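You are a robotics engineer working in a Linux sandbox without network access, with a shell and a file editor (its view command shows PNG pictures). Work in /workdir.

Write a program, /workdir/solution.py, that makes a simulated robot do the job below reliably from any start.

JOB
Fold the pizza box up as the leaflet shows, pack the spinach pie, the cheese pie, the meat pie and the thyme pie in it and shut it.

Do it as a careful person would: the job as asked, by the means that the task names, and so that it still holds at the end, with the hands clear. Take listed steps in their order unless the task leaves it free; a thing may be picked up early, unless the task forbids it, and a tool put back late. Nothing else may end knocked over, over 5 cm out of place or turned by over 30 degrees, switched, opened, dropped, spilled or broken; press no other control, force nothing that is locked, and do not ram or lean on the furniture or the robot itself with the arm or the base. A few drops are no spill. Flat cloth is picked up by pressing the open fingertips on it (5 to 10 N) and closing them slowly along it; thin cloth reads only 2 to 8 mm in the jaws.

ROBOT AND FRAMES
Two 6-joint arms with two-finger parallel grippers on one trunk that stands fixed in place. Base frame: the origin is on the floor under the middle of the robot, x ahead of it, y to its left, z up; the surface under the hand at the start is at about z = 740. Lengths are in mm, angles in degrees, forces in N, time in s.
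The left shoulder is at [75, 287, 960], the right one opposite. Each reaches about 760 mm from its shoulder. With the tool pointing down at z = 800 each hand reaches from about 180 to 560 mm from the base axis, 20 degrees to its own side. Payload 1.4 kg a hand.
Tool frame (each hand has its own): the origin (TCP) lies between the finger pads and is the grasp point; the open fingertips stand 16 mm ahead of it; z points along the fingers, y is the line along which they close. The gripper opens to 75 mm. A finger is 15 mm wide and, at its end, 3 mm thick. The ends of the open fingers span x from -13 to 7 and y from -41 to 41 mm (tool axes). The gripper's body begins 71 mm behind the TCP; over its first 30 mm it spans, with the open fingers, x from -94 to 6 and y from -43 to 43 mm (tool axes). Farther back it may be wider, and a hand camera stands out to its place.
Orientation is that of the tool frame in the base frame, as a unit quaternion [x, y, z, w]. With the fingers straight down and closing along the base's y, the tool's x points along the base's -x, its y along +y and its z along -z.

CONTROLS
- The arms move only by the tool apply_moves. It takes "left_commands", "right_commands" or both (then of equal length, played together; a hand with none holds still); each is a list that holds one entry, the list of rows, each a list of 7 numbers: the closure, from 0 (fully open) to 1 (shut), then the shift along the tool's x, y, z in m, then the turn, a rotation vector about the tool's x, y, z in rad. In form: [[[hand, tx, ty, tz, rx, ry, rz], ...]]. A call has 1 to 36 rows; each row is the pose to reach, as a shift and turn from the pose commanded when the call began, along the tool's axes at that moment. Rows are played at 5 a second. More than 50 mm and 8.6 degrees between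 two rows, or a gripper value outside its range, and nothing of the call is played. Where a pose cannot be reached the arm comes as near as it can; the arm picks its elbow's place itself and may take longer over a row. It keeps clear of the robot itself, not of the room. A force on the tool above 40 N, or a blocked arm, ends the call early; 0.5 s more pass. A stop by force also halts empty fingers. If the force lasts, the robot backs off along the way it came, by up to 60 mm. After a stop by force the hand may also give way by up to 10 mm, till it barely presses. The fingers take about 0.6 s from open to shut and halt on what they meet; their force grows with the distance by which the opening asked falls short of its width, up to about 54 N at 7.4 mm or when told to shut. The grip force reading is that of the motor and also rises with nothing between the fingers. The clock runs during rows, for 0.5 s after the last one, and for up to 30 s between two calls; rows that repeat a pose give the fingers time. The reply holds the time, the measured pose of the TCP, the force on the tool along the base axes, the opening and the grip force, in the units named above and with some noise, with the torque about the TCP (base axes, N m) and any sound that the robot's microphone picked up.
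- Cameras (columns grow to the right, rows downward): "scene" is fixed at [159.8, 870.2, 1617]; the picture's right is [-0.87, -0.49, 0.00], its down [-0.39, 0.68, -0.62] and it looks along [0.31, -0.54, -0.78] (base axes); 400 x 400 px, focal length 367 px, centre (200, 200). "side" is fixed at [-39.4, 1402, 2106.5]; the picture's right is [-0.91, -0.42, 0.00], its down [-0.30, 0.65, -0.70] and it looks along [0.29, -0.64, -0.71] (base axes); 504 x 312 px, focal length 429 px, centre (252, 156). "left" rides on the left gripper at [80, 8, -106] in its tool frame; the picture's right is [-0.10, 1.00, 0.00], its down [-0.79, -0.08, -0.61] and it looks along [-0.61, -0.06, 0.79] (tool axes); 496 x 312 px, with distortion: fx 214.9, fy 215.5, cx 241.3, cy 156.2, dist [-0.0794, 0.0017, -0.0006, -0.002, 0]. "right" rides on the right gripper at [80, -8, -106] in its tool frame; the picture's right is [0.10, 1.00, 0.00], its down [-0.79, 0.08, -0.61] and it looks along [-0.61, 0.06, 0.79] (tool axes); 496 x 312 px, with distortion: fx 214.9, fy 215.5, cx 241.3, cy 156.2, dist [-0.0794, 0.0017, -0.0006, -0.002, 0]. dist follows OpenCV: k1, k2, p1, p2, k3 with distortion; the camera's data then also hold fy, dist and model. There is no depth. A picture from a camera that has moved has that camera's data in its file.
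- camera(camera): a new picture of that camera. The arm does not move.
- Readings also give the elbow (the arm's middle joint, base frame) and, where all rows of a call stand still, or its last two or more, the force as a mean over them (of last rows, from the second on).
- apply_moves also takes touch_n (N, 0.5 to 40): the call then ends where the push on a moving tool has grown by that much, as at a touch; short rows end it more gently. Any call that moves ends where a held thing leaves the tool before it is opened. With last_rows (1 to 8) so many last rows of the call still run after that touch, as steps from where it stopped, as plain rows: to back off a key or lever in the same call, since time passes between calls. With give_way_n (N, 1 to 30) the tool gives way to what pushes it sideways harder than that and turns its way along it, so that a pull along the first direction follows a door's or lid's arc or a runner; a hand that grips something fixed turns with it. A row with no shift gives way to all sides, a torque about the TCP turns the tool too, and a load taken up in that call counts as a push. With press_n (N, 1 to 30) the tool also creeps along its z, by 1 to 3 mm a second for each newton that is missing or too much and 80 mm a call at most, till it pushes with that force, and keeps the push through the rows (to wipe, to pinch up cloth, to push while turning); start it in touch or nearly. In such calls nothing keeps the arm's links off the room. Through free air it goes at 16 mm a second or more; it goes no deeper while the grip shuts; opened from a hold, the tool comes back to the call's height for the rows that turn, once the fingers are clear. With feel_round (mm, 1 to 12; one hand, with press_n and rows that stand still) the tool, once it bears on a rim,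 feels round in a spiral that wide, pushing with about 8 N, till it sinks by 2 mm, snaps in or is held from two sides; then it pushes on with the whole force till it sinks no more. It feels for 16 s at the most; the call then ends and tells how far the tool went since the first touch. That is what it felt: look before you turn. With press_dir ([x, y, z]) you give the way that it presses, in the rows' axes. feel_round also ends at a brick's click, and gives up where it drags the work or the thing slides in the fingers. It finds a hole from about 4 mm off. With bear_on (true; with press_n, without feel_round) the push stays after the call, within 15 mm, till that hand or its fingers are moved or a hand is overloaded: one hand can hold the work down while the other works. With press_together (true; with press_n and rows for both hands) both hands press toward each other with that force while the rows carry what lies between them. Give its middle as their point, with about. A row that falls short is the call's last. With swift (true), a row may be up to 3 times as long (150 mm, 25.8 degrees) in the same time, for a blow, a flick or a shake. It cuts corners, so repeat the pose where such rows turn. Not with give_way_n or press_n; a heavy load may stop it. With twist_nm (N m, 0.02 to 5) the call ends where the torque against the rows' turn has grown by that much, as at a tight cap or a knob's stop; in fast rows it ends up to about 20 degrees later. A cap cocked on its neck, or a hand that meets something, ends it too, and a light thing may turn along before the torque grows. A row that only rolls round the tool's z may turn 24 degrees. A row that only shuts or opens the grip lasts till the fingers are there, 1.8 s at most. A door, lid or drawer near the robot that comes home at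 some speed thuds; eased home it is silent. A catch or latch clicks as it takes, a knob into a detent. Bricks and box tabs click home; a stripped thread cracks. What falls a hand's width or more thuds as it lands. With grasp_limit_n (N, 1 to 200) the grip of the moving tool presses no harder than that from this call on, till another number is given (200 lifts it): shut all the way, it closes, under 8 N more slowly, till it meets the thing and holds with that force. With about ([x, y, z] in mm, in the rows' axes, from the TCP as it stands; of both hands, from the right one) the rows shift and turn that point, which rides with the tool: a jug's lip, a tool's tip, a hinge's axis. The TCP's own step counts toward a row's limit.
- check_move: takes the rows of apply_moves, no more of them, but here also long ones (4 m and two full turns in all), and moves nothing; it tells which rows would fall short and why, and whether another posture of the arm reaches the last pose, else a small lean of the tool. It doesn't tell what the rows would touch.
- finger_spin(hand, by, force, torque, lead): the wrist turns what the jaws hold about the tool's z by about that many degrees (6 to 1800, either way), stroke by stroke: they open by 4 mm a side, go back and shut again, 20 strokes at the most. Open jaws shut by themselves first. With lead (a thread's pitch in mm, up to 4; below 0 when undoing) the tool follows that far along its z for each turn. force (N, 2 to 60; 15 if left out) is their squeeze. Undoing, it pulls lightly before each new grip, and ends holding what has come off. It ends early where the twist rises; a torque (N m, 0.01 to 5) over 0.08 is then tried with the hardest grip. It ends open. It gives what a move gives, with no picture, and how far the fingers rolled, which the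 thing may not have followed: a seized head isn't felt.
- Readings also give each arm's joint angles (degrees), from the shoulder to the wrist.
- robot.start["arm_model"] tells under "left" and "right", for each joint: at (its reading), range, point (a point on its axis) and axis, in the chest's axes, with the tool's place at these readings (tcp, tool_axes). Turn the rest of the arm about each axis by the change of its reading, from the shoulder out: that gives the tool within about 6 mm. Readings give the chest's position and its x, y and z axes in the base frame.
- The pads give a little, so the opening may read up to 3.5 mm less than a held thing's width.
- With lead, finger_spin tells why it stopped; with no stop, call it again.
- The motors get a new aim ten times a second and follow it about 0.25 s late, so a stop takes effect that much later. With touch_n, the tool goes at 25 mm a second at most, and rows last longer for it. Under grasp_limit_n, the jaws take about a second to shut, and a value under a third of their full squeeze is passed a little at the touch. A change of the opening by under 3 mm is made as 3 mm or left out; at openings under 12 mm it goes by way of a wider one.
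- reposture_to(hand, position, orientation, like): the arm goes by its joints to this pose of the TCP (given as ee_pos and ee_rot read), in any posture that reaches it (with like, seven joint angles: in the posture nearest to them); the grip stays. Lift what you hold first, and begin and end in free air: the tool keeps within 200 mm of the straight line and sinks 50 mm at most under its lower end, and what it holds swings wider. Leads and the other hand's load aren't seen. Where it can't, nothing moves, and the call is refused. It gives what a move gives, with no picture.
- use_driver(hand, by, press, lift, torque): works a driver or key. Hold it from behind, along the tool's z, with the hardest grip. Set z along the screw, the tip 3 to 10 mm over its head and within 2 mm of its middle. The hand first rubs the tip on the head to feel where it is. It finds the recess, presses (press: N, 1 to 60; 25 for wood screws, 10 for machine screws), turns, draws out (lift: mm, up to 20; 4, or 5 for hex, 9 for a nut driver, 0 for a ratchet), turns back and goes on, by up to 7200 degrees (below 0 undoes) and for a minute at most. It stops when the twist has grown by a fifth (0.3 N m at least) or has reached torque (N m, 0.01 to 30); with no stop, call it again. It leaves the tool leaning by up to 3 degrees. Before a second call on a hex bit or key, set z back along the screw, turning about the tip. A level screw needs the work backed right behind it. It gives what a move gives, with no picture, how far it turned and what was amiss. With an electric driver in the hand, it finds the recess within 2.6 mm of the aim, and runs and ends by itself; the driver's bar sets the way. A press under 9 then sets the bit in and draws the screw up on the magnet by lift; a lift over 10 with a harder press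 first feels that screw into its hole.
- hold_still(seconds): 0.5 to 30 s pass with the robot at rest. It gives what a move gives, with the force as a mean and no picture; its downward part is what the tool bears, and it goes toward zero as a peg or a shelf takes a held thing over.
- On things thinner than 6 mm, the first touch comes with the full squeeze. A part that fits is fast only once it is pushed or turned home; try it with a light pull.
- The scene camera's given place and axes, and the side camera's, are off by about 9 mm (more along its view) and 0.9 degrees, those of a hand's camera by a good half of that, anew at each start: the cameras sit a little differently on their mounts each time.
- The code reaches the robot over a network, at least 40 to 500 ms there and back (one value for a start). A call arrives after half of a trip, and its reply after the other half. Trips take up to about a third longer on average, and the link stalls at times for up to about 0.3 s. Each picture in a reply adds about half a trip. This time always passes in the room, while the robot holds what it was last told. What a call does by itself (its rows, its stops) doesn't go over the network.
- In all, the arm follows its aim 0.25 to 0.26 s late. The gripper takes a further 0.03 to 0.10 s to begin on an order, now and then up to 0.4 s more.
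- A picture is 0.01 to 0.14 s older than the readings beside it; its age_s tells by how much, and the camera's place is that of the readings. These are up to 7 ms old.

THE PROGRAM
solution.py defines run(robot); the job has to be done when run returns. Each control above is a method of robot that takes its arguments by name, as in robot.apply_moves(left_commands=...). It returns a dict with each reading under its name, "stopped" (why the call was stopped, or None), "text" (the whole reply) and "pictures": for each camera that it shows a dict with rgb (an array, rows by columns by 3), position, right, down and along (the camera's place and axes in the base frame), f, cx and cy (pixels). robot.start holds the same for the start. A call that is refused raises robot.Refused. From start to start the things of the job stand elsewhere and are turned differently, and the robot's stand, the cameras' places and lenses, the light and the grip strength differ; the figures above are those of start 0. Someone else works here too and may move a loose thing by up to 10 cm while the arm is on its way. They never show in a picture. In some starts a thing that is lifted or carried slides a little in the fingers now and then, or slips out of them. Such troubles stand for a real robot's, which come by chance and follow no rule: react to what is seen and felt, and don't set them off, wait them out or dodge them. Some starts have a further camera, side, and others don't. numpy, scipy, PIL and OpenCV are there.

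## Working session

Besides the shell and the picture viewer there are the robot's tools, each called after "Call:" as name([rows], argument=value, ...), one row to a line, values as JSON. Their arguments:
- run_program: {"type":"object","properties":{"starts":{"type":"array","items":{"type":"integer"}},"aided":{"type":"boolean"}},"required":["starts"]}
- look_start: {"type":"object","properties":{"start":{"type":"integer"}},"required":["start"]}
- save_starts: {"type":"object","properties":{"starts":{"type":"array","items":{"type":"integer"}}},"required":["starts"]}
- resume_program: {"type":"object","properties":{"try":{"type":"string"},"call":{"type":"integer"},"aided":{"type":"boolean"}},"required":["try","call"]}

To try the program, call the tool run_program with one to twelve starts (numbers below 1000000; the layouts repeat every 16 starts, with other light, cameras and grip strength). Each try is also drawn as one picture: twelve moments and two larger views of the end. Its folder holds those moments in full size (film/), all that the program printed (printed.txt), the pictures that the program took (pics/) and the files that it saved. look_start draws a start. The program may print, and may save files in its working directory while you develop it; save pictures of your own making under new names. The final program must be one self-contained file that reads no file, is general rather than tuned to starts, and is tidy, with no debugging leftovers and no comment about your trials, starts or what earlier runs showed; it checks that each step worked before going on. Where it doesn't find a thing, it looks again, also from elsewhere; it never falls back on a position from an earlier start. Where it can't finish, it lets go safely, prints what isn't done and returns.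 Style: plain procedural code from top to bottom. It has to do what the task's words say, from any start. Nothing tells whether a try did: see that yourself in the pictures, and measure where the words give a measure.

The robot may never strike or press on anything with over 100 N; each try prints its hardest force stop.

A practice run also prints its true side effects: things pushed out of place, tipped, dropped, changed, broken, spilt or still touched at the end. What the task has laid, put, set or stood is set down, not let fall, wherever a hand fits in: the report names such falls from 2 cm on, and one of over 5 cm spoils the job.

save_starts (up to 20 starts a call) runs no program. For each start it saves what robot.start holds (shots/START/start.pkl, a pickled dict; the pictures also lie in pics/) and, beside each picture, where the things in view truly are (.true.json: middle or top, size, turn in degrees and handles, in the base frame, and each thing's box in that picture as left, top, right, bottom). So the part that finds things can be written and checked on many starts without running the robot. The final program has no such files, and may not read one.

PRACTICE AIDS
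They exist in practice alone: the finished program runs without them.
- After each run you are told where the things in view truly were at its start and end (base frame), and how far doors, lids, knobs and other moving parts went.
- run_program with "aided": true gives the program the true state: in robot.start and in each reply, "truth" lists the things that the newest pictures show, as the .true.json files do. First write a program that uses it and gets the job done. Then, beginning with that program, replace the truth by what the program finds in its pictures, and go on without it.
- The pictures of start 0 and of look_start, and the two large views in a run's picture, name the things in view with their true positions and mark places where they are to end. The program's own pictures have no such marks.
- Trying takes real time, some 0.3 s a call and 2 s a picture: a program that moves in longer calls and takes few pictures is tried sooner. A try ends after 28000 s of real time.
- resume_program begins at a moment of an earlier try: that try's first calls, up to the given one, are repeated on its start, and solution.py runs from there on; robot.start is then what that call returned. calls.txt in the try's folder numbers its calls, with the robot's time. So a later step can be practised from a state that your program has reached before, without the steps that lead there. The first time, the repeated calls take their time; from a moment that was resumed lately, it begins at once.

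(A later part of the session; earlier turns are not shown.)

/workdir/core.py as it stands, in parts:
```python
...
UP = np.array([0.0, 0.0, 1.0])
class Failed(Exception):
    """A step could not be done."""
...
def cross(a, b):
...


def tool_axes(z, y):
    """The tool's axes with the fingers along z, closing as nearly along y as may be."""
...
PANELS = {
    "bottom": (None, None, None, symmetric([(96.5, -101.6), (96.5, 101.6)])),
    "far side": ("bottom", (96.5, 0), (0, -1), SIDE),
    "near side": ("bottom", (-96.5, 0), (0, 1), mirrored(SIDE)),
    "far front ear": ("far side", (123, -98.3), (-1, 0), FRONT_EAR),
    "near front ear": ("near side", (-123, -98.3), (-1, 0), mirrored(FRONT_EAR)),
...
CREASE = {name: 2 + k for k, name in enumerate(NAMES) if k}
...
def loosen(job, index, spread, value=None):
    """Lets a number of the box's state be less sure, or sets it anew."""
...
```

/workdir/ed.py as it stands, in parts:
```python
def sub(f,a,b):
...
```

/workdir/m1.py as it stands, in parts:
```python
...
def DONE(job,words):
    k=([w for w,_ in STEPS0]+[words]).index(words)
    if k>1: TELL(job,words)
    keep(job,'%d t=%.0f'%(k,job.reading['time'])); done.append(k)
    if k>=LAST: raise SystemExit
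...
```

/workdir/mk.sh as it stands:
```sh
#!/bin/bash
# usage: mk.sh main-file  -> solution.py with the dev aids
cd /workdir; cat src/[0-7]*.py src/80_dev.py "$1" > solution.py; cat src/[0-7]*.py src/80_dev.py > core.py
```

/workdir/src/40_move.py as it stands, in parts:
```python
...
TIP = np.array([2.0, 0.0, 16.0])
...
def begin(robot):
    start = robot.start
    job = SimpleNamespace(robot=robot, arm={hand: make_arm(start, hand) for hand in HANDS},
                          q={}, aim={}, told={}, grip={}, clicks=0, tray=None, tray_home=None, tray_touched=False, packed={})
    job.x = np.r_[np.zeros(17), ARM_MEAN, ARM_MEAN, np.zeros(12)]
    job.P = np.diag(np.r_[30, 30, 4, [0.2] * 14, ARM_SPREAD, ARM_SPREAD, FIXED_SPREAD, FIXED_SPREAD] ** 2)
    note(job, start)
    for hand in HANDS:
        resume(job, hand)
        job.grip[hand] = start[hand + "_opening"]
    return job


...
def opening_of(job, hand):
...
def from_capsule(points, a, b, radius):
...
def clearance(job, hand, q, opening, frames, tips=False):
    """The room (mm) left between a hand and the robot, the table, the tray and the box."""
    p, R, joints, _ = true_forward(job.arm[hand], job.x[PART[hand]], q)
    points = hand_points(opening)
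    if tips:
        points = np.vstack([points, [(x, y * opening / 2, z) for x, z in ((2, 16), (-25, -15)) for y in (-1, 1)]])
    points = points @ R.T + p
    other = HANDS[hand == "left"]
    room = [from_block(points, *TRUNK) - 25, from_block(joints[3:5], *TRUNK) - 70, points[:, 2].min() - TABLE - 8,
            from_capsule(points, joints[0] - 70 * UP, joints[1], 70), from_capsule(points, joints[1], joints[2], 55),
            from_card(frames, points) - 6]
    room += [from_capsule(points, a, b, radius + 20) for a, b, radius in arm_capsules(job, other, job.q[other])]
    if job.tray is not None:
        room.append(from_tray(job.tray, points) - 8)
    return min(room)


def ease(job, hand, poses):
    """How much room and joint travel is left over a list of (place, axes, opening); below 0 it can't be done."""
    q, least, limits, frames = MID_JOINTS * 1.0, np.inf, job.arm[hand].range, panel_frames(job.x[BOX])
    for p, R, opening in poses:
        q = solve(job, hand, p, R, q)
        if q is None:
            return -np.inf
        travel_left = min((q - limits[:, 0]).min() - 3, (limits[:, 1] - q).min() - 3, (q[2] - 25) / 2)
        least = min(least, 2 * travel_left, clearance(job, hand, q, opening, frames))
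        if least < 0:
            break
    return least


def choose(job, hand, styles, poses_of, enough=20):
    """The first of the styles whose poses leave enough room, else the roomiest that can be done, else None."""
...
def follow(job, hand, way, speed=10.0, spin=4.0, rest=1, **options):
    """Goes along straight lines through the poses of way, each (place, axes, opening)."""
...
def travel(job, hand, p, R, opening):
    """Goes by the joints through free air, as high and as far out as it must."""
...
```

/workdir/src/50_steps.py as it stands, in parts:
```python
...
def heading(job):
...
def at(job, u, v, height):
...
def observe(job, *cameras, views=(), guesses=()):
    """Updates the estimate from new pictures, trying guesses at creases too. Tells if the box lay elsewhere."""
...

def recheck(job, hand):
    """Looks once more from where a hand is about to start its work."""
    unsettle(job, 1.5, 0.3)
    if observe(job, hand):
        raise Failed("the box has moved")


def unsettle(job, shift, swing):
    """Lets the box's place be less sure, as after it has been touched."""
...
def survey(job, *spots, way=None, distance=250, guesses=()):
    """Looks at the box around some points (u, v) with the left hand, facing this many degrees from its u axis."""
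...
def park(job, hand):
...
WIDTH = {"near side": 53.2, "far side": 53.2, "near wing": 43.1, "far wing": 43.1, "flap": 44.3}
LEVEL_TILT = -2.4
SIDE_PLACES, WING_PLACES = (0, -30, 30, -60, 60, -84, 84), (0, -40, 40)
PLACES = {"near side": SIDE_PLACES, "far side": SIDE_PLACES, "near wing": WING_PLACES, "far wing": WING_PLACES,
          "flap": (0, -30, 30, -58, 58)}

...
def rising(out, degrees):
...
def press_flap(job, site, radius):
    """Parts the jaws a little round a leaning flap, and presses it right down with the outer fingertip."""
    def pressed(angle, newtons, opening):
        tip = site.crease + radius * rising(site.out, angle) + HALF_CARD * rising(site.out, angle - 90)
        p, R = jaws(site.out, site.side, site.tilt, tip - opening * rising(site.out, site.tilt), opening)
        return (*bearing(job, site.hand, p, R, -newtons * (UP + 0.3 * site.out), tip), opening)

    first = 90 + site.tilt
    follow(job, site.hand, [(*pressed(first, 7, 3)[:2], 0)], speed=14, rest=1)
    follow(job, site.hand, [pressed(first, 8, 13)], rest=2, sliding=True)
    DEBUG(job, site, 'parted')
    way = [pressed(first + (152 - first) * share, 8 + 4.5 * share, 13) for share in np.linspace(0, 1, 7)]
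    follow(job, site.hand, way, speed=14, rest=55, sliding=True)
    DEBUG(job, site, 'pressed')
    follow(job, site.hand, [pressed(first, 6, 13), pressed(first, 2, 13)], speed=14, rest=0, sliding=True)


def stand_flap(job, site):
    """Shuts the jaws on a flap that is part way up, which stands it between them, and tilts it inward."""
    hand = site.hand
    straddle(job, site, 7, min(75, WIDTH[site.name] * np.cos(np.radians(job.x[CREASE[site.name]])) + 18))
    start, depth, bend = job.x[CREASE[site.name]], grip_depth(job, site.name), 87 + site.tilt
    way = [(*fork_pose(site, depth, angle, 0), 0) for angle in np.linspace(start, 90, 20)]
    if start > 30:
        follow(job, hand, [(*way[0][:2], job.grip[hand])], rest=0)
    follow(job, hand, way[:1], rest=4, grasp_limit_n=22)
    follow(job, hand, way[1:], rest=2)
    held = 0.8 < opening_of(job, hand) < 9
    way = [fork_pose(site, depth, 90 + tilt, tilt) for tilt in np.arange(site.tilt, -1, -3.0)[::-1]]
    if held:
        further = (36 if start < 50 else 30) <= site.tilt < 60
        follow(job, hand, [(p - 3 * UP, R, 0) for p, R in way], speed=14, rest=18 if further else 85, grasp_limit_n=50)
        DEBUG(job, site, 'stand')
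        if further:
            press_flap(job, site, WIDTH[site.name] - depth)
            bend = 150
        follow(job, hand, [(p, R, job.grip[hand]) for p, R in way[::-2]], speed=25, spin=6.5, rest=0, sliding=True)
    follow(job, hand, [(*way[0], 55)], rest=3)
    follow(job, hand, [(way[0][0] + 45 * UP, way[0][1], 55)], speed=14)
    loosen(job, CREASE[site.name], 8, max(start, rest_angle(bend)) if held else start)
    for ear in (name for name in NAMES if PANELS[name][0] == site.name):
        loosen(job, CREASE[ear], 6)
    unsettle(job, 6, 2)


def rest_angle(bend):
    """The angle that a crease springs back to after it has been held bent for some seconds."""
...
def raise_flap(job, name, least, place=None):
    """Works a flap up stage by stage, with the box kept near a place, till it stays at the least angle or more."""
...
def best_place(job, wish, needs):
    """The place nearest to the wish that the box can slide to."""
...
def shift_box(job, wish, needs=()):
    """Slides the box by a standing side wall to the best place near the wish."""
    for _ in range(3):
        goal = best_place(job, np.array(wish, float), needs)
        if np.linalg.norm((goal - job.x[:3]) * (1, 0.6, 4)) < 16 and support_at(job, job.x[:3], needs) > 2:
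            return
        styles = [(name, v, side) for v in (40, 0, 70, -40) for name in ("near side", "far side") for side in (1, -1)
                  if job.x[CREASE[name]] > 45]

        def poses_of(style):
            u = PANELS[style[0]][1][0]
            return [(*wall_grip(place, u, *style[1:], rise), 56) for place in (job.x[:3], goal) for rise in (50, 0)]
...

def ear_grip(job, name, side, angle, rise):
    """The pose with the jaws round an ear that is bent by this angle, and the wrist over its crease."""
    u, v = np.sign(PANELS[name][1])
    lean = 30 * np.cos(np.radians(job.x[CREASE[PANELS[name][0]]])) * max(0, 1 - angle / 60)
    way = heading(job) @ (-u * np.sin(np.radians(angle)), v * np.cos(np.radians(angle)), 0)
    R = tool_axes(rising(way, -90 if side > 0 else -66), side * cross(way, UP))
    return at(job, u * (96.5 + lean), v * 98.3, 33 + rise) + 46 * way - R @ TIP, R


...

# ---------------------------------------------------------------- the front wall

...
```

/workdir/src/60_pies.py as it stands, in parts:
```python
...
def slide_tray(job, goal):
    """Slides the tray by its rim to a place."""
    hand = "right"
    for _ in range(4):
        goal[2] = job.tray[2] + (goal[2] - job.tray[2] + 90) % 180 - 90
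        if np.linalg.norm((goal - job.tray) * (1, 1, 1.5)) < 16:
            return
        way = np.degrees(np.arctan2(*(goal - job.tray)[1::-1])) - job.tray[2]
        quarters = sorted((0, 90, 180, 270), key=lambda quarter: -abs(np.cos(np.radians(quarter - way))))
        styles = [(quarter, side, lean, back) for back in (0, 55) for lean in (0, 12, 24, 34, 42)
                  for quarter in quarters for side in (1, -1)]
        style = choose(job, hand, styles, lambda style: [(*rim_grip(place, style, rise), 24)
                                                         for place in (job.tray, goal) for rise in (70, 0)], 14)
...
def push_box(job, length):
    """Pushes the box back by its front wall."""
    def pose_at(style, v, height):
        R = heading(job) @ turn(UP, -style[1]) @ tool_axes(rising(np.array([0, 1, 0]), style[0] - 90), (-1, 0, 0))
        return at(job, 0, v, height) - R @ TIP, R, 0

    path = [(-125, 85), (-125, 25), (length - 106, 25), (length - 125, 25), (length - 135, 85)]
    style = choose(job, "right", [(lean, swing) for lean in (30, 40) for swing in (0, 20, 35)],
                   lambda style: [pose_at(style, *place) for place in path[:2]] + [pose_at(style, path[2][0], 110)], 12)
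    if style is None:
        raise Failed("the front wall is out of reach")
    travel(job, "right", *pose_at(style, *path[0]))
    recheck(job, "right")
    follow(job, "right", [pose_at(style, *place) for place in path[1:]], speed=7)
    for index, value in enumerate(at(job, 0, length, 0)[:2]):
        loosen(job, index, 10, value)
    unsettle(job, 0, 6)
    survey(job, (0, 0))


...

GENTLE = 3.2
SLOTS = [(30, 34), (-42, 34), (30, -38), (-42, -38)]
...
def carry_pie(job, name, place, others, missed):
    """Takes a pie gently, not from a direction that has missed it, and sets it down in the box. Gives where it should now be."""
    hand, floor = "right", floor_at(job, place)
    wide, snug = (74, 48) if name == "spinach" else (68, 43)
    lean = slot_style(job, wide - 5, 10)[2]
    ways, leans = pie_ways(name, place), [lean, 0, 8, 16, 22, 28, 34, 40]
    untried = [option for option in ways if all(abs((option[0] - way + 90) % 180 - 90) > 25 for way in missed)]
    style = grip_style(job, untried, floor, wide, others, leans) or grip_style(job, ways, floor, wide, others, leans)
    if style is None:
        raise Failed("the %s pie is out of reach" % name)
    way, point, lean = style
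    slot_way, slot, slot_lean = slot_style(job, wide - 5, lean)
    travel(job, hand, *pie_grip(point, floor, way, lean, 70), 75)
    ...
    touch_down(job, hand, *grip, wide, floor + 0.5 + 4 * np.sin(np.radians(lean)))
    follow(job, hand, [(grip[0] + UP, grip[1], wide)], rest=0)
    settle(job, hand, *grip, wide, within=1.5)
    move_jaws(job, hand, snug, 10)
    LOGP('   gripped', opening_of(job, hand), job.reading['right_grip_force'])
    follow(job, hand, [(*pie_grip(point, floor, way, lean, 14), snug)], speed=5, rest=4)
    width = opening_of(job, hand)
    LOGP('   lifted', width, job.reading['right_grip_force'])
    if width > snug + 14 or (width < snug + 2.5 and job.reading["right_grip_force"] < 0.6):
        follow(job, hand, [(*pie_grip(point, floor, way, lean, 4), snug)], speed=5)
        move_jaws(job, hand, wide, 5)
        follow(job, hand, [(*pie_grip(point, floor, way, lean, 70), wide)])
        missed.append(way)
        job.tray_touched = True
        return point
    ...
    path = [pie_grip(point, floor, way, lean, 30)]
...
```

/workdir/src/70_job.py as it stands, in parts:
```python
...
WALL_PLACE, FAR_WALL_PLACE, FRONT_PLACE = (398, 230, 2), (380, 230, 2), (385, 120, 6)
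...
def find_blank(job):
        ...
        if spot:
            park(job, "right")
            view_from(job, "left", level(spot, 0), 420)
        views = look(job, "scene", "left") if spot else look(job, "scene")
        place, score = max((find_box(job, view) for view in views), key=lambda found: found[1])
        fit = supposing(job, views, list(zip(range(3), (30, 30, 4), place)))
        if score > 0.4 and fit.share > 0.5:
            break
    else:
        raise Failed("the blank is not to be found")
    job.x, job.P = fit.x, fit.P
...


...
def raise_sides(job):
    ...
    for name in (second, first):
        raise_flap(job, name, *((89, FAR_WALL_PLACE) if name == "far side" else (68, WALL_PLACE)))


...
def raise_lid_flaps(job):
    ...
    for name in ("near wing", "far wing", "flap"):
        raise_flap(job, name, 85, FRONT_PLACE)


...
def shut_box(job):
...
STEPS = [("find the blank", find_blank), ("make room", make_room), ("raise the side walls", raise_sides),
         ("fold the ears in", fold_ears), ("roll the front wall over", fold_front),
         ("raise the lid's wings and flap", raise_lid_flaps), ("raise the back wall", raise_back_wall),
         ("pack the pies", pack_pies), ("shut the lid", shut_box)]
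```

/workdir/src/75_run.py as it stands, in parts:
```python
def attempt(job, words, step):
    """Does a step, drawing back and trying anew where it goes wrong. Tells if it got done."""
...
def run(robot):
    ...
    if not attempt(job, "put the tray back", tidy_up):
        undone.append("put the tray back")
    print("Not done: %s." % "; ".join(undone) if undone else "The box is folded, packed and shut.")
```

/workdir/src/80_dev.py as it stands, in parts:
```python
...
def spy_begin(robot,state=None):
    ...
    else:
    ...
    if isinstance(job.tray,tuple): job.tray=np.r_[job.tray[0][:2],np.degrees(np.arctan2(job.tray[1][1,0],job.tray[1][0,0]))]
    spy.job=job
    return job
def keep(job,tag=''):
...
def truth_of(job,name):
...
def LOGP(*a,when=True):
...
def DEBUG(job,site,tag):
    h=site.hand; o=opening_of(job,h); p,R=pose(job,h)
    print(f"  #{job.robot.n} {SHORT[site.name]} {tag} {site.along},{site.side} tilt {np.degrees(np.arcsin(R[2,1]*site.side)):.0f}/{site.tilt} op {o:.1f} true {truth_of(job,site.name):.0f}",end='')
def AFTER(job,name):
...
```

View /workdir/v/a.png

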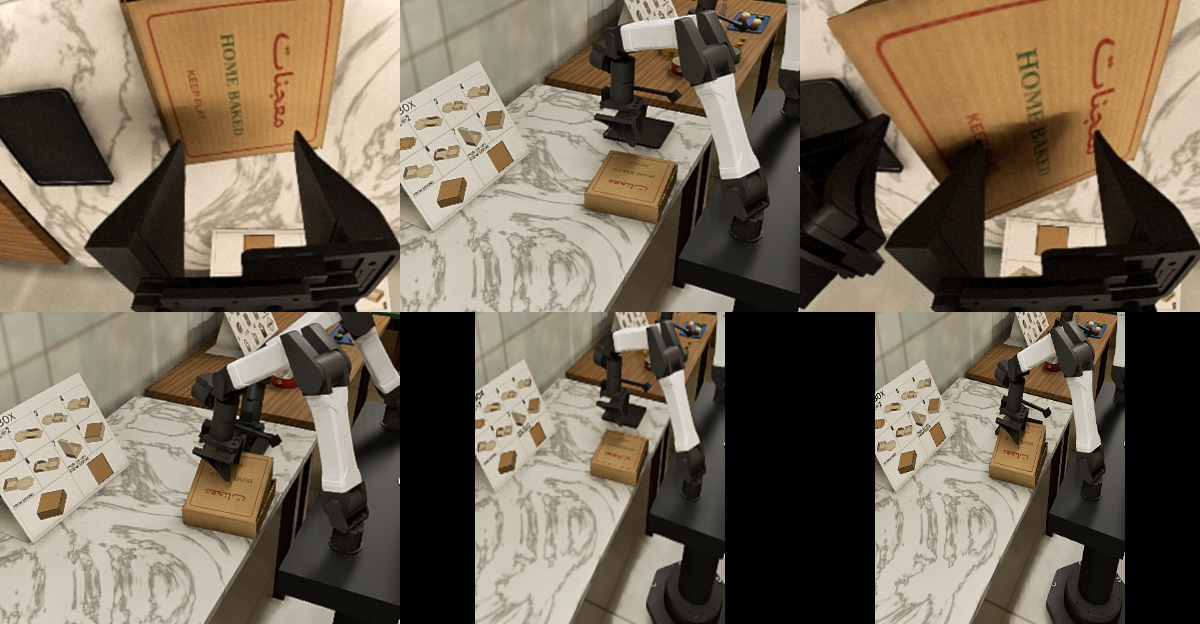

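```bash
cd /workdir; python3 - <<'EOF'
from ed import sub
f='src/50_steps.py'
sub(f,'''def recheck(job, hand):
    """Looks once more from where a hand is about to start its work."""
    unsettle(job, 1.5, 0.3)
    if observe(job, hand):''','''def recheck(job, hand, guesses=()):
    """Looks once more from where a hand is about to start its work."""
    unsettle(job, 1.5, 0.3)
    if observe(job, hand, guesses=guesses):''')
sub(f,'''LEVEL_TILT = -2.4
''','''LEVEL_TILT = -2.4
# Rows for which a crease is held over: the walls are to stay square, the lid's flaps to keep some spring.
LINGER = {"near side": 45, "far side": 45, "near wing": 14, "far wing": 14, "flap": 13}
''')
sub(f,"follow(job, site.hand, way, speed=14, rest=55, sliding=True)","follow(job, site.hand, way, speed=14, rest=LINGER[site.name], sliding=True)")
sub(f,"rest=18 if further else 85, grasp_limit_n=50)","rest=LINGER[site.name] if site.tilt > 60 else 25, grasp_limit_n=50)")
sub(f,'''        loosen(job, CREASE[ear], 6)
''','''        loosen(job, CREASE[ear], 8, min(job.x[CREASE[ear]], -8 * (bend > 140)))
''')
sub(f,'''    R = tool_axes(rising(way, -90 if side > 0 else -66), side * cross(way, UP))
''','''    R = tool_axes(rising(way, slant - 90), side * cross(way, UP))
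''')
s=open(f).read()
a=s.index('def ear_grip('); b=s.index('# ---------------------------------------------------------------- the front wall')
s=s[:a]+'''def ear_grip(job, name, style, angle, rise):
    """The pose with the jaws round an ear that is bent by this angle, and the wrist near its crease."""
    (u, v), (side, slant, _) = np.sign(PANELS[name][1]), style
    lean = 30 * np.cos(np.radians(job.x[CREASE[PANELS[name][0]]])) * max(0, 1 - angle / 60)
    way = heading(job) @ (-u * np.sin(np.radians(angle)), v * np.cos(np.radians(angle)), 0)
    R = tool_axes(rising(way, slant - 90), side * cross(way, UP))
    return at(job, u * (96.5 + lean), v * 98.3, 33 + rise) + 46 * way - R @ TIP, R


def fold_ear(job, name, bend=146):
    """Takes an ear between the jaws and turns it about its crease, far enough for it to stay square."""
    ear, wall = CREASE[name], CREASE[PANELS[name][0]]

    def poses_of(style):
        first = max(job.x[ear], -10) + style[2]
        return [(*ear_grip(job, name, style, angle, rise), 40) for angle, rise in ((first, 50), (first, 0), (50, 0), (100, 0), (bend, 0))]

    style = choose(job, "left", [(*grip, lead) for lead in (0, 15, 28) for grip in ((1, 0), (-1, 24), (-1, 12), (-1, 0))], poses_of, 12)
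    if style is None:
        raise Failed("the %s is out of reach" % name)
    travel(job, "left", *poses_of(style)[0][:2], 75)
    recheck(job, "left", [[(ear, 6, job.x[ear] + change)] for change in (-18, 18)])
    first = max(job.x[ear], -10) + style[2]
    wide = min(75, 44 + 1.4 * (first - job.x[ear]))
    follow(job, "left", [(*ear_grip(job, name, style, first, rise), wide) for rise in (45, 0)], grasp_limit_n=22)
    follow(job, "left", [(*ear_grip(job, name, style, first, 0), 0)], rest=7)
    held = 0.8 < opening_of(job, "left") < 6
    if held:
        follow(job, "left", [(*ear_grip(job, name, style, angle, 0), 0) for angle in np.linspace(first, bend, 24)], spin=7.5, rest=40)
        LOGP(name, style, '%.0f' % first, opening_of(job, "left"))
        held = 0.8 < opening_of(job, "left") < 6 and np.abs(job.aim["left"] - job.q["left"]).max() < 12
        first = rest_angle(bend)
        follow(job, "left", [(*ear_grip(job, name, style, angle, 0), 0) for angle in np.linspace(bend, first, 10)], spin=7.5)
        loosen(job, ear, 3, first)
    follow(job, "left", [(*ear_grip(job, name, style, first, 0), 26)], rest=3)
    follow(job, "left", [(*ear_grip(job, name, style, first, 50), 26)], speed=14)
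    loosen(job, wall, 1.5, min(job.x[wall], 91) if held else job.x[wall])
    unsettle(job, 3, 1)
    observe(job, "left", "scene", guesses=[[(ear, 10, angle)] for angle in ((20, 55) if held else (-25, 0, 25, 55))])
    if job.x[ear] < 70:
        raise Failed("the %s does not stay in" % name)


'''+s[b:]
open(f,'w').write(s)
sub(f,'''    """Slides the box by a standing side wall to the best place near the wish."""
    for _ in range(3):
        goal = best_place(job, np.array(wish, float), needs)''','''    """Slides the box by a standing side wall to the best place near the wish, or beside it after a setback."""
    wish = np.add(wish, ((0.0, 0, 0), (0, 0, 0), (14, 36, -2), (-6, -30, 4))[job.setbacks % 4])
    for _ in range(3):
        goal = best_place(job, wish, needs)''')
f='src/40_move.py'
sub(f,"q={}, aim={}, told={}, grip={}, clicks=0, tray=None,","q={}, aim={}, told={}, grip={}, clicks=0, setbacks=0, tray=None,")
sub(f,"from_capsule(points, joints[0] - 70 * UP, joints[1], 70)","from_capsule(points, joints[0] - 70 * UP, joints[1], 96)")
sub(f,"(q[2] - 25) / 2)","(q[2] - 25) / 2, 158 - q[2])")
f='src/60_pies.py'
sub(f,"GENTLE = 3.2","GENTLE = 2.6")
sub(f,'''    wide, snug = (74, 48) if name == "spinach" else (68, 43)
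''','''    wide, snug = np.array((74, 50.0) if name == "spinach" else (68, 45.0)) - (0, min(len(missed), 2))
''')
sub(f,"if width > snug + 14 or (width < snug + 2.5 and job.reading[\"right_grip_force\"] < 0.6):","if width > snug + 12 or (width < snug + 1.5 and job.reading[\"right_grip_force\"] < 0.6):")
sub(f,'''    unsettle(job, 0, 6)
    survey(job, (0, 0))
''','''    unsettle(job, 0, 6)
    look_at_lid(job)
''')
f='src/70_job.py'
sub(f,'''    park(job, "right")
    survey(job, (0, 0), way=0, distance=300, guesses=[[(CREASE["back"], 6, back), (CREASE["lid"], 8, lid)] for back, lid in ((85, 72), (70, 45))])
    if job.x[CREASE["back"]] + job.x[CREASE["lid"]] < 174:
        raise Failed("the lid is not shut")
''','''    park(job, "right")
    if not look_at_lid(job):
        raise Failed("the lid is not shut")


def check_lid(job):
    if not look_at_lid(job):
        shut_box(job)
''')
sub(f,'''raise_flap(job, name, *((89, FAR_WALL_PLACE) if name == "far side" else (68, WALL_PLACE)))''','''raise_flap(job, name, *((84, FAR_WALL_PLACE) if name == "far side" else (68, WALL_PLACE)))''')
sub(f,"raise_flap(job, name, 85, FRONT_PLACE)","raise_flap(job, name, 81, FRONT_PLACE)")
s=open('src/50_steps.py').read().rstrip('\n')+'''


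def look_at_lid(job):
    """Looks at the box from well above it. Tells if the lid is down."""
    back, lid = CREASE["back"], CREASE["lid"]
    loosen(job, back, 1)
    loosen(job, lid, 3)
    survey(job, (0, 0), way=0, distance=360, guesses=[[(back, 6, a), (lid, 8, b)] for a, b in ((85, 72), (70, 45))])
    park(job, "left")
    return job.x[back] + job.x[lid] > 176.5
'''
open('src/50_steps.py','w').write(s+'\n\n')
f='src/75_run.py'
sub(f,"    for _ in range(4):\n","    for job.setbacks in range(4):\n")
sub(f,'''        undone.append("put the tray back")
''','''        undone.append("put the tray back")
    if STEPS[-1][0] not in undone and not attempt(job, "keep the lid shut", check_lid):
        undone.append("keep the lid shut")
''')
f='src/80_dev.py'
sub(f,''' op {o:.1f} true {truth_of(job,site.name):.0f}",end='')''',''' op {o:.1f}",end='')''')
sub(f,"    spy.job=job\n","    spy.job=job; job.setbacks=0\n")
EOF
grep -n "STEPS\[" m1.py; sed -i 's/k=(\[w for w,_ in STEPS0\]+\[words\]).index(words)/k=([w for w,_ in STEPS0]+["put the tray back",words]).index(words)/' m1.py; cat d.sh; ./mk.sh m1.py; ./d.sh
```

```text
19:    if 'DRY' not in globals(): sys.stdout=open('log.txt','w',buffering=1); STEPS[:]=STEPS0[FIRST:]
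#!/bin/bash
# dry-run all layouts
cd /workdir; export OMP_NUM_THREADS=1 OPENBLAS_NUM_THREADS=1
(python3 dry.py 0 1 2 3 4 5 6 7 "$@" > /tmp/a.txt 2>&1 &  python3 dry.py 8 9 10 11 12 13 14 15 "$@" > /tmp/b.txt 2>&1; wait); cat /tmp/a.txt /tmp/b.txt | grep -v '^tray'
0 ok 992s/7c; 1 ok 1114s/9c; 2 ok 1115s/9c; 3 ok 1097s/9c; 4 ok 978s/6c; 5 ok 989s/10c; 6 ok 1041s/7c; 7 ok 1013s/7c; 8 ok 1033s/7c; 9 ok 975s/7c; 10 ok 1055s/8c; 11 ok 1072s/8c; 12 ok 992s/7c; 13 ok 1090s/9c; 14 ok 1056s/9c; 15 ok 1087s/8c; 
```

```bash
cd /workdir && cat m1.py && ./mk.sh m1.py && wc -l solution.py src/*.py && ls runs | tail -5 && df -h . | tail -1
```

```text
import traceback,time,sys
FIRST,LAST=0,99
done=[]
def DONE(job,words):
    k=([w for w,_ in STEPS0]+["put the tray back",words]).index(words)
    if k>1: TELL(job,words)
    keep(job,'%d t=%.0f'%(k,job.reading['time'])); done.append(k)
    if k>=LAST: raise SystemExit
def FAILED(job,e):
    print("FAILED",str(e)[:150],[(f.name) for f in traceback.extract_tb(e.__traceback__)][1:]); done.append('F(%s)'%str(e)[:40])
    if 'DRY' in globals() and not os.environ.get('RETRY'): raise SystemExit
    keep(job,'failed')
STEPS0=list(STEPS); _run=run; _begin=begin
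def begin(robot):
    if isinstance(robot,Spy): return _begin(robot)
    return spy_begin(robot) if FIRST==0 or 'DRY' in globals() else resumed(robot)
def run(robot):
    out=sys.stdout
    if 'DRY' not in globals(): sys.stdout=open('log.txt','w',buffering=1); STEPS[:]=STEPS0[FIRST:]
    try: _run(robot)
    except SystemExit: pass
    finally:
        dump(); sys.stdout=out
        if 'DRY' not in globals(): print(*done)
  2292 solution.py
    55 src/00_head.py
    74 src/10_arm.py
    98 src/20_box.py
   385 src/30_see.py
   270 src/40_move.py
   813 src/50_steps.py
   298 src/60_pies.py
   151 src/70_job.py
    28 src/75_run.py
    96 src/80_dev.py
  4560 total
058_start47
059_start36
060_start36
061_start36
062_start36
/dev/vda        252G  7.9G   74G  10% /
```

Call:
run_program(starts=[51,52,53,54,59,62,63,48,49,55,57,60])

```text
start 51: the program ran to its end; ended at 1662 s after 1136 calls; force stops 0; side effects: none; picture: runs/063_start51/film.png
truly, at the start (base frame, mm): pizza box middle [456.0, 164.0, 741.0], turned -1.0 degrees; spinach pie middle [664.0, -340.0, 754.0], turned 28.0 degrees; pizza box inside top [456.0, 166.0, 743.0], turned -1.0 degrees; cheese pie middle [701.0, -231.0, 753.0], turned -160.0 degrees; meat pie middle [738.0, -313.0, 753.0], turned 19.0 degrees; thyme pie middle [630.0, -262.0, 753.0], turned 32.0 degrees; pizza box left front ear middle [332.0, 38.0, 741.0], turned to -0.0 degrees (shut 90.0, open 0.0); pizza box left side middle [333.0, 166.0, 741.0], turned to -0.0 degrees (shut 90.0, open 0.0); pizza box front wall middle [455.0, 36.0, 741.0], turned to -0.0 degrees (shut 90.0, open 0.0); pizza box wall top middle [454.0, 6.0, 741.0], turned to -0.0 degrees (shut 90.0, open 0.0); pizza box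 inner wall middle [454.0, -23.0, 741.0], turned to 0.0 degrees (shut 90.0, open 0.0); pizza box left back ear middle [335.0, 294.0, 741.0], turned to 0.0 degrees (shut 90.0, open 0.0); pizza box right front ear middle [578.0, 35.0, 741.0], turned to -0.0 degrees (shut 90.0, open 0.0); pizza box back wall middle [458.0, 293.0, 741.0], turned to -0.0 degrees (shut 90.0, open 0.0); pizza box right side middle [579.0, 163.0, 741.0], turned to 0.0 degrees (shut 90.0, open 0.0); pizza box left lid wing middle [346.0, 421.0, 741.0], turned to 0.0 degrees (shut 90.0, open 0.0)
truly, at the end (base frame, mm): pizza box middle [389.0, 124.0, 741.0], turned -1.0 degrees; spinach pie middle [419.0, 157.0, 753.0], turned 44.0 degrees; pizza box inside top [390.0, 125.0, 743.0], turned -1.0 degrees; cheese pie middle [348.0, 161.0, 752.0], turned -83.0 degrees; meat pie middle [419.0, 85.0, 752.0], turned 58.0 degrees; thyme pie middle [350.0, 87.0, 752.0], turned 79.0 degrees; pizza box back wall middle [392.0, 226.0, 768.0], turned to 87.9 degrees (shut 90.0, open 0.0); pizza box left back ear middle [324.0, 223.0, 768.0], turned to 89.5 degrees (shut 90.0, open 0.0); pizza box right back ear middle [459.0, 221.0, 768.0], turned to 89.5 degrees (shut 90.0, open 0.0); pizza box lid middle [390.0, 130.0, 793.0], turned to 92.7 degrees (shut 90.0, open 0.0); pizza box left lid wing middle [297.0, 129.0, 772.0], turned to 89.3 degrees (shut 90.0, open 0.0); pizza box left side middle [293.0, 126.0, 768.0], turned to 89.6 degrees (shut 90.0, open 0.0); pizza box right lid wing middle [482.0, 125.0, 772.0], turned to 88.1 degrees (shut 90.0, open 0.0); pizza box right side middle [486.0, 122.0, 768.0], turned to 89.8 degrees (shut 90.0, open 0.0); small baking tin middle [673.0, -297.0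, 746.0], turned 26.0 degrees; pizza box wall top middle [387.0, 25.0, 795.0], turned to 85.2 degrees (shut 90.0, open 0.0)
truly, parts that move: pizza box left front ear turns from 90 (shut) to 0 (open) degrees: -0 at the start, -1.9 to 144.8 on the way, 89.6 at the end; pizza box left side turns from 90 (shut) to 0 (open) degrees: -0 at the start, -0 to 121.3 on the way, 89.6 at the end; pizza box front wall turns from 90 (shut) to 0 (open) degrees: -0 at the start, -1.3 to 90.5 on the way, 89.5 at the end; pizza box wall top turns from 90 (shut) to 0 (open) degrees: -0 at the start, -0.3 to 98.3 on the way, 85.2 at the end; pizza box inner wall turns from 90 (shut) to 0 (open) degrees: 0 at the start, 0 to 109.9 on the way, 94 at the end; pizza box left back ear turns from 90 (shut) to 0 (open) degrees: 0 at the start, 0 to 145 on the way, 89.5 at the end; pizza box right front ear turns from 90 (shut) to 0 (open) degrees: -0 at the start, -37.5 to 145.9 on the way, 89.6 at the end; pizza box back wall turns from 90 (shut) to 0 (open) degrees: -0 at the start, -1.4 to 87.9 on the way, 87.9 at the end
0 1 2 3 4 5 6 7 8 9 10

start 52: the program ran to its end; ended at 1601 s after 1129 calls; force stops 0; side effects: none; picture: runs/063_start52/film.png
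truly, at the start (base frame, mm): pizza box middle [386.0, 135.0, 741.0], turned 20.0 degrees; spinach pie middle [414.0, -330.0, 754.0], turned 28.0 degrees; pizza box inside top [385.0, 137.0, 743.0], turned 20.0 degrees; cheese pie middle [451.0, -221.0, 753.0], turned -160.0 degrees; meat pie middle [487.0, -303.0, 753.0], turned 19.0 degrees; thyme pie middle [380.0, -252.0, 753.0], turned 32.0 degrees; pizza box left side middle [271.0, 92.0, 741.0], turned to 0.0 degrees (shut 90.0, open 0.0); pizza box left front ear middle [315.0, -27.0, 741.0], turned to -0.0 degrees (shut 90.0, open 0.0); pizza box front wall middle [431.0, 15.0, 741.0], turned to -0.0 degrees (shut 90.0, open 0.0); pizza box wall top middle [441.0, -13.0, 741.0], turned to -0.0 degrees (shut 90.0, open 0.0); pizza box left back ear middle [226.0, 212.0, 741.0], turned to 0.0 degrees (shut 90.0, open 0.0); pizza box inner wall middle [451.0, -41.0, 741.0], turned to 0.0 degrees (shut 90.0, open 0.0); red tin middle [410.0, -780.0, 760.0], turned -96.0 degrees; pizza box back wall middle [341.0, 255.0, 741.0], turned to -0.0 degrees (shut 90.0, open 0.0); pizza box right side middle [502.0, 178.0, 741.0], turned to 0.0 degrees (shut 90.0, open 0.0); pizza box right front ear middle [546.0, 58.0, 741.0], turned to -0.0 degrees (shut 90.0, open 0.0)
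truly, at the end (base frame, mm): pizza box middle [385.0, 128.0, 741.0], turned 9.0 degrees; spinach pie middle [408.0, 166.0, 753.0], turned 59.0 degrees; pizza box inside top [385.0, 130.0, 743.0], turned 9.0 degrees; cheese pie middle [340.0, 159.0, 752.0], turned -121.0 degrees; meat pie middle [424.0, 99.0, 752.0], turned 53.0 degrees; thyme pie middle [352.0, 88.0, 752.0], turned 87.0 degrees; pizza box lid flap middle [343.0, 378.0, 937.0], turned to 69.2 degrees (shut 90.0, open 0.0); pizza box lid middle [351.0, 333.0, 841.0], turned to 29.3 degrees (shut 90.0, open 0.0); pizza box left lid wing middle [263.0, 303.0, 856.0], turned to 90.6 degrees (shut 90.0, open 0.0); pizza box right lid wing middle [460.0, 345.0, 850.0], turned to 31.1 degrees (shut 90.0, open 0.0); small baking tin middle [434.0, -278.0, 746.0], turned 24.0 degrees; pizza box back wall middle [364.0, 252.0, 752.0], turned to 24.1 degrees (shut 90.0, open 0.0); pizza box left back ear middle [299.0, 215.0, 771.0], turned to 86.2 degrees (shut 90.0, open 0.0); pizza box right back ear middle [435.0, 238.0, 768.0], turned to 87.1 degrees (shut 90.0, open 0.0); pizza box right side middle [480.0, 144.0, 768.0], turned to 89.2 degrees (shut 90.0, open 0.0); pizza box left side middle [287.0, 112.0, 768.0], turned to 84.3 degrees (shut 90.0, open 0.0)
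truly, parts that move: pizza box left side turns from 90 (shut) to 0 (open) degrees: 0 at the start, 0 to 141 on the way, 84.3 at the end; pizza box left front ear turns from 90 (shut) to 0 (open) degrees: -0 at the start, -10.4 to 146.1 on the way, 86.9 at the end; pizza box front wall turns from 90 (shut) to 0 (open) degrees: -0 at the start, -0.3 to 90.5 on the way, 51.6 at the end; pizza box wall top turns from 90 (shut) to 0 (open) degrees: -0 at the start, -0.3 to 98.1 on the way, 48.6 at the end; pizza box left back ear turns from 90 (shut) to 0 (open) degrees: 0 at the start, -10.6 to 145 on the way, 86.2 at the end; pizza box inner wall turns from 90 (shut) to 0 (open) degrees: 0 at the start, 0 to 110.4 on the way, 65.2 at the end; pizza box back wall turns from 90 (shut) to 0 (open) degrees: -0 at the start, -0.8 to 79.7 on the way, 24.1 at the end; pizza box right side turns from 90 (shut) to 0 (open) degrees: 0 at the start, 0 to 149.4 on the way, 89.2 at the end
0 1 2 3 4 5 6 7 F(the lid is not shut) F(the front wall is out of reach) F(the front wall is out of reach) F(the front wall is out of reach) 9

start 53: the program ran to its end; ended at 1476 s after 1185 calls; force stops 4, the hardest at 42 N; side effects: none; picture: runs/063_start53/film.png
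truly, at the start (base frame, mm): pizza box middle [290.0, 153.0, 741.0], turned 6.0 degrees; spinach pie middle [331.0, -185.0, 754.0], turned -139.0 degrees; pizza box inside top [290.0, 154.0, 743.0], turned 6.0 degrees; cheese pie middle [319.0, -300.0, 753.0], turned 33.0 degrees; meat pie middle [265.0, -228.0, 753.0], turned -148.0 degrees; thyme pie middle [382.0, -253.0, 753.0], turned -135.0 degrees; pizza box front wall middle [303.0, 25.0, 741.0], turned to -0.0 degrees (shut 90.0, open 0.0); pizza box wall top middle [306.0, -5.0, 741.0], turned to -0.0 degrees (shut 90.0, open 0.0); pizza box inner wall middle [309.0, -34.0, 741.0], turned to 0.0 degrees (shut 90.0, open 0.0); pizza box left front ear middle [181.0, 13.0, 741.0], turned to -0.0 degrees (shut 90.0, open 0.0); pizza box right front ear middle [426.0, 38.0, 741.0], turned to -0.0 degrees (shut 90.0, open 0.0); pizza box left side middle [168.0, 140.0, 741.0], turned to 0.0 degrees (shut 90.0, open 0.0); small baking tin middle [323.0, -241.0, 746.0], turned -143.0 degrees; pizza box right side middle [413.0, 165.0, 741.0], turned to 0.0 degrees (shut 90.0, open 0.0); pizza box back wall middle [278.0, 280.0, 741.0], turned to -0.0 degrees (shut 90.0, open 0.0); pizza box left back ear middle [155.0, 267.0, 741.0], turned to 0.0 degrees (shut 90.0, open 0.0)
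truly, at the end (base frame, mm): pizza box middle [387.0, 12.0, 741.0], turned 10.0 degrees; spinach pie middle [409.0, 58.0, 753.0], turned -124.0 degrees; pizza box inside top [387.0, 14.0, 743.0], turned 10.0 degrees; cheese pie middle [339.0, 47.0, 752.0], turned 89.0 degrees; meat pie middle [425.0, -15.0, 752.0], turned -136.0 degrees; thyme pie middle [352.0, -26.0, 752.0], turned -79.0 degrees; pizza box lid flap middle [342.0, 271.0, 930.0], turned to 81.4 degrees (shut 90.0, open 0.0); pizza box lid middle [350.0, 220.0, 841.0], turned to 15.5 degrees (shut 90.0, open 0.0); pizza box right lid wing middle [449.0, 225.0, 858.0], turned to 75.1 degrees (shut 90.0, open 0.0); pizza box left lid wing middle [262.0, 192.0, 858.0], turned to 89.3 degrees (shut 90.0, open 0.0); small baking tin middle [324.0, -241.0, 746.0], turned -143.0 degrees; pizza box wall top middle [404.0, -85.0, 795.0], turned to 84.5 degrees (shut 90.0, open 0.0); pizza box back wall middle [366.0, 134.0, 756.0], turned to 32.2 degrees (shut 90.0, open 0.0); pizza box front wall middle [405.0, -88.0, 768.0], turned to 89.5 degrees (shut 90.0, open 0.0); pizza box right back ear middle [436.0, 122.0, 769.0], turned to 86.3 degrees (shut 90.0, open 0.0); pizza box inner wall middle [403.0, -81.0, 769.0], turned to 94.7 degrees (shut 90.0, open 0.0)
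truly, parts that move: pizza box front wall turns from 90 (shut) to 0 (open) degrees: -0 at the start, -0.5 to 90.5 on the way, 89.5 at the end; pizza box wall top turns from 90 (shut) to 0 (open) degrees: -0 at the start, -0.4 to 97.3 on the way, 84.5 at the end; pizza box inner wall turns from 90 (shut) to 0 (open) degrees: 0 at the start, 0 to 110.5 on the way, 94.7 at the end; pizza box left front ear turns from 90 (shut) to 0 (open) degrees: -0 at the start, -11.3 to 144.9 on the way, 89.6 at the end; pizza box right front ear turns from 90 (shut) to 0 (open) degrees: -0 at the start, -35.8 to 145.6 on the way, 89.9 at the end; pizza box left side turns from 90 (shut) to 0 (open) degrees: 0 at the start, 0 to 141.4 on the way, 90.1 at the end; pizza box right side turns from 90 (shut) to 0 (open) degrees: 0 at the start, 0 to 149.9 on the way, 88.9 at the end; pizza box back wall turns from 90 (shut) to 0 (open) degrees: -0 at the start, -0.6 to 90.9 on the way, 32.2 at the end
0 1 2 3 4 5 6 7 F(the lid is not shut) 8 9 10

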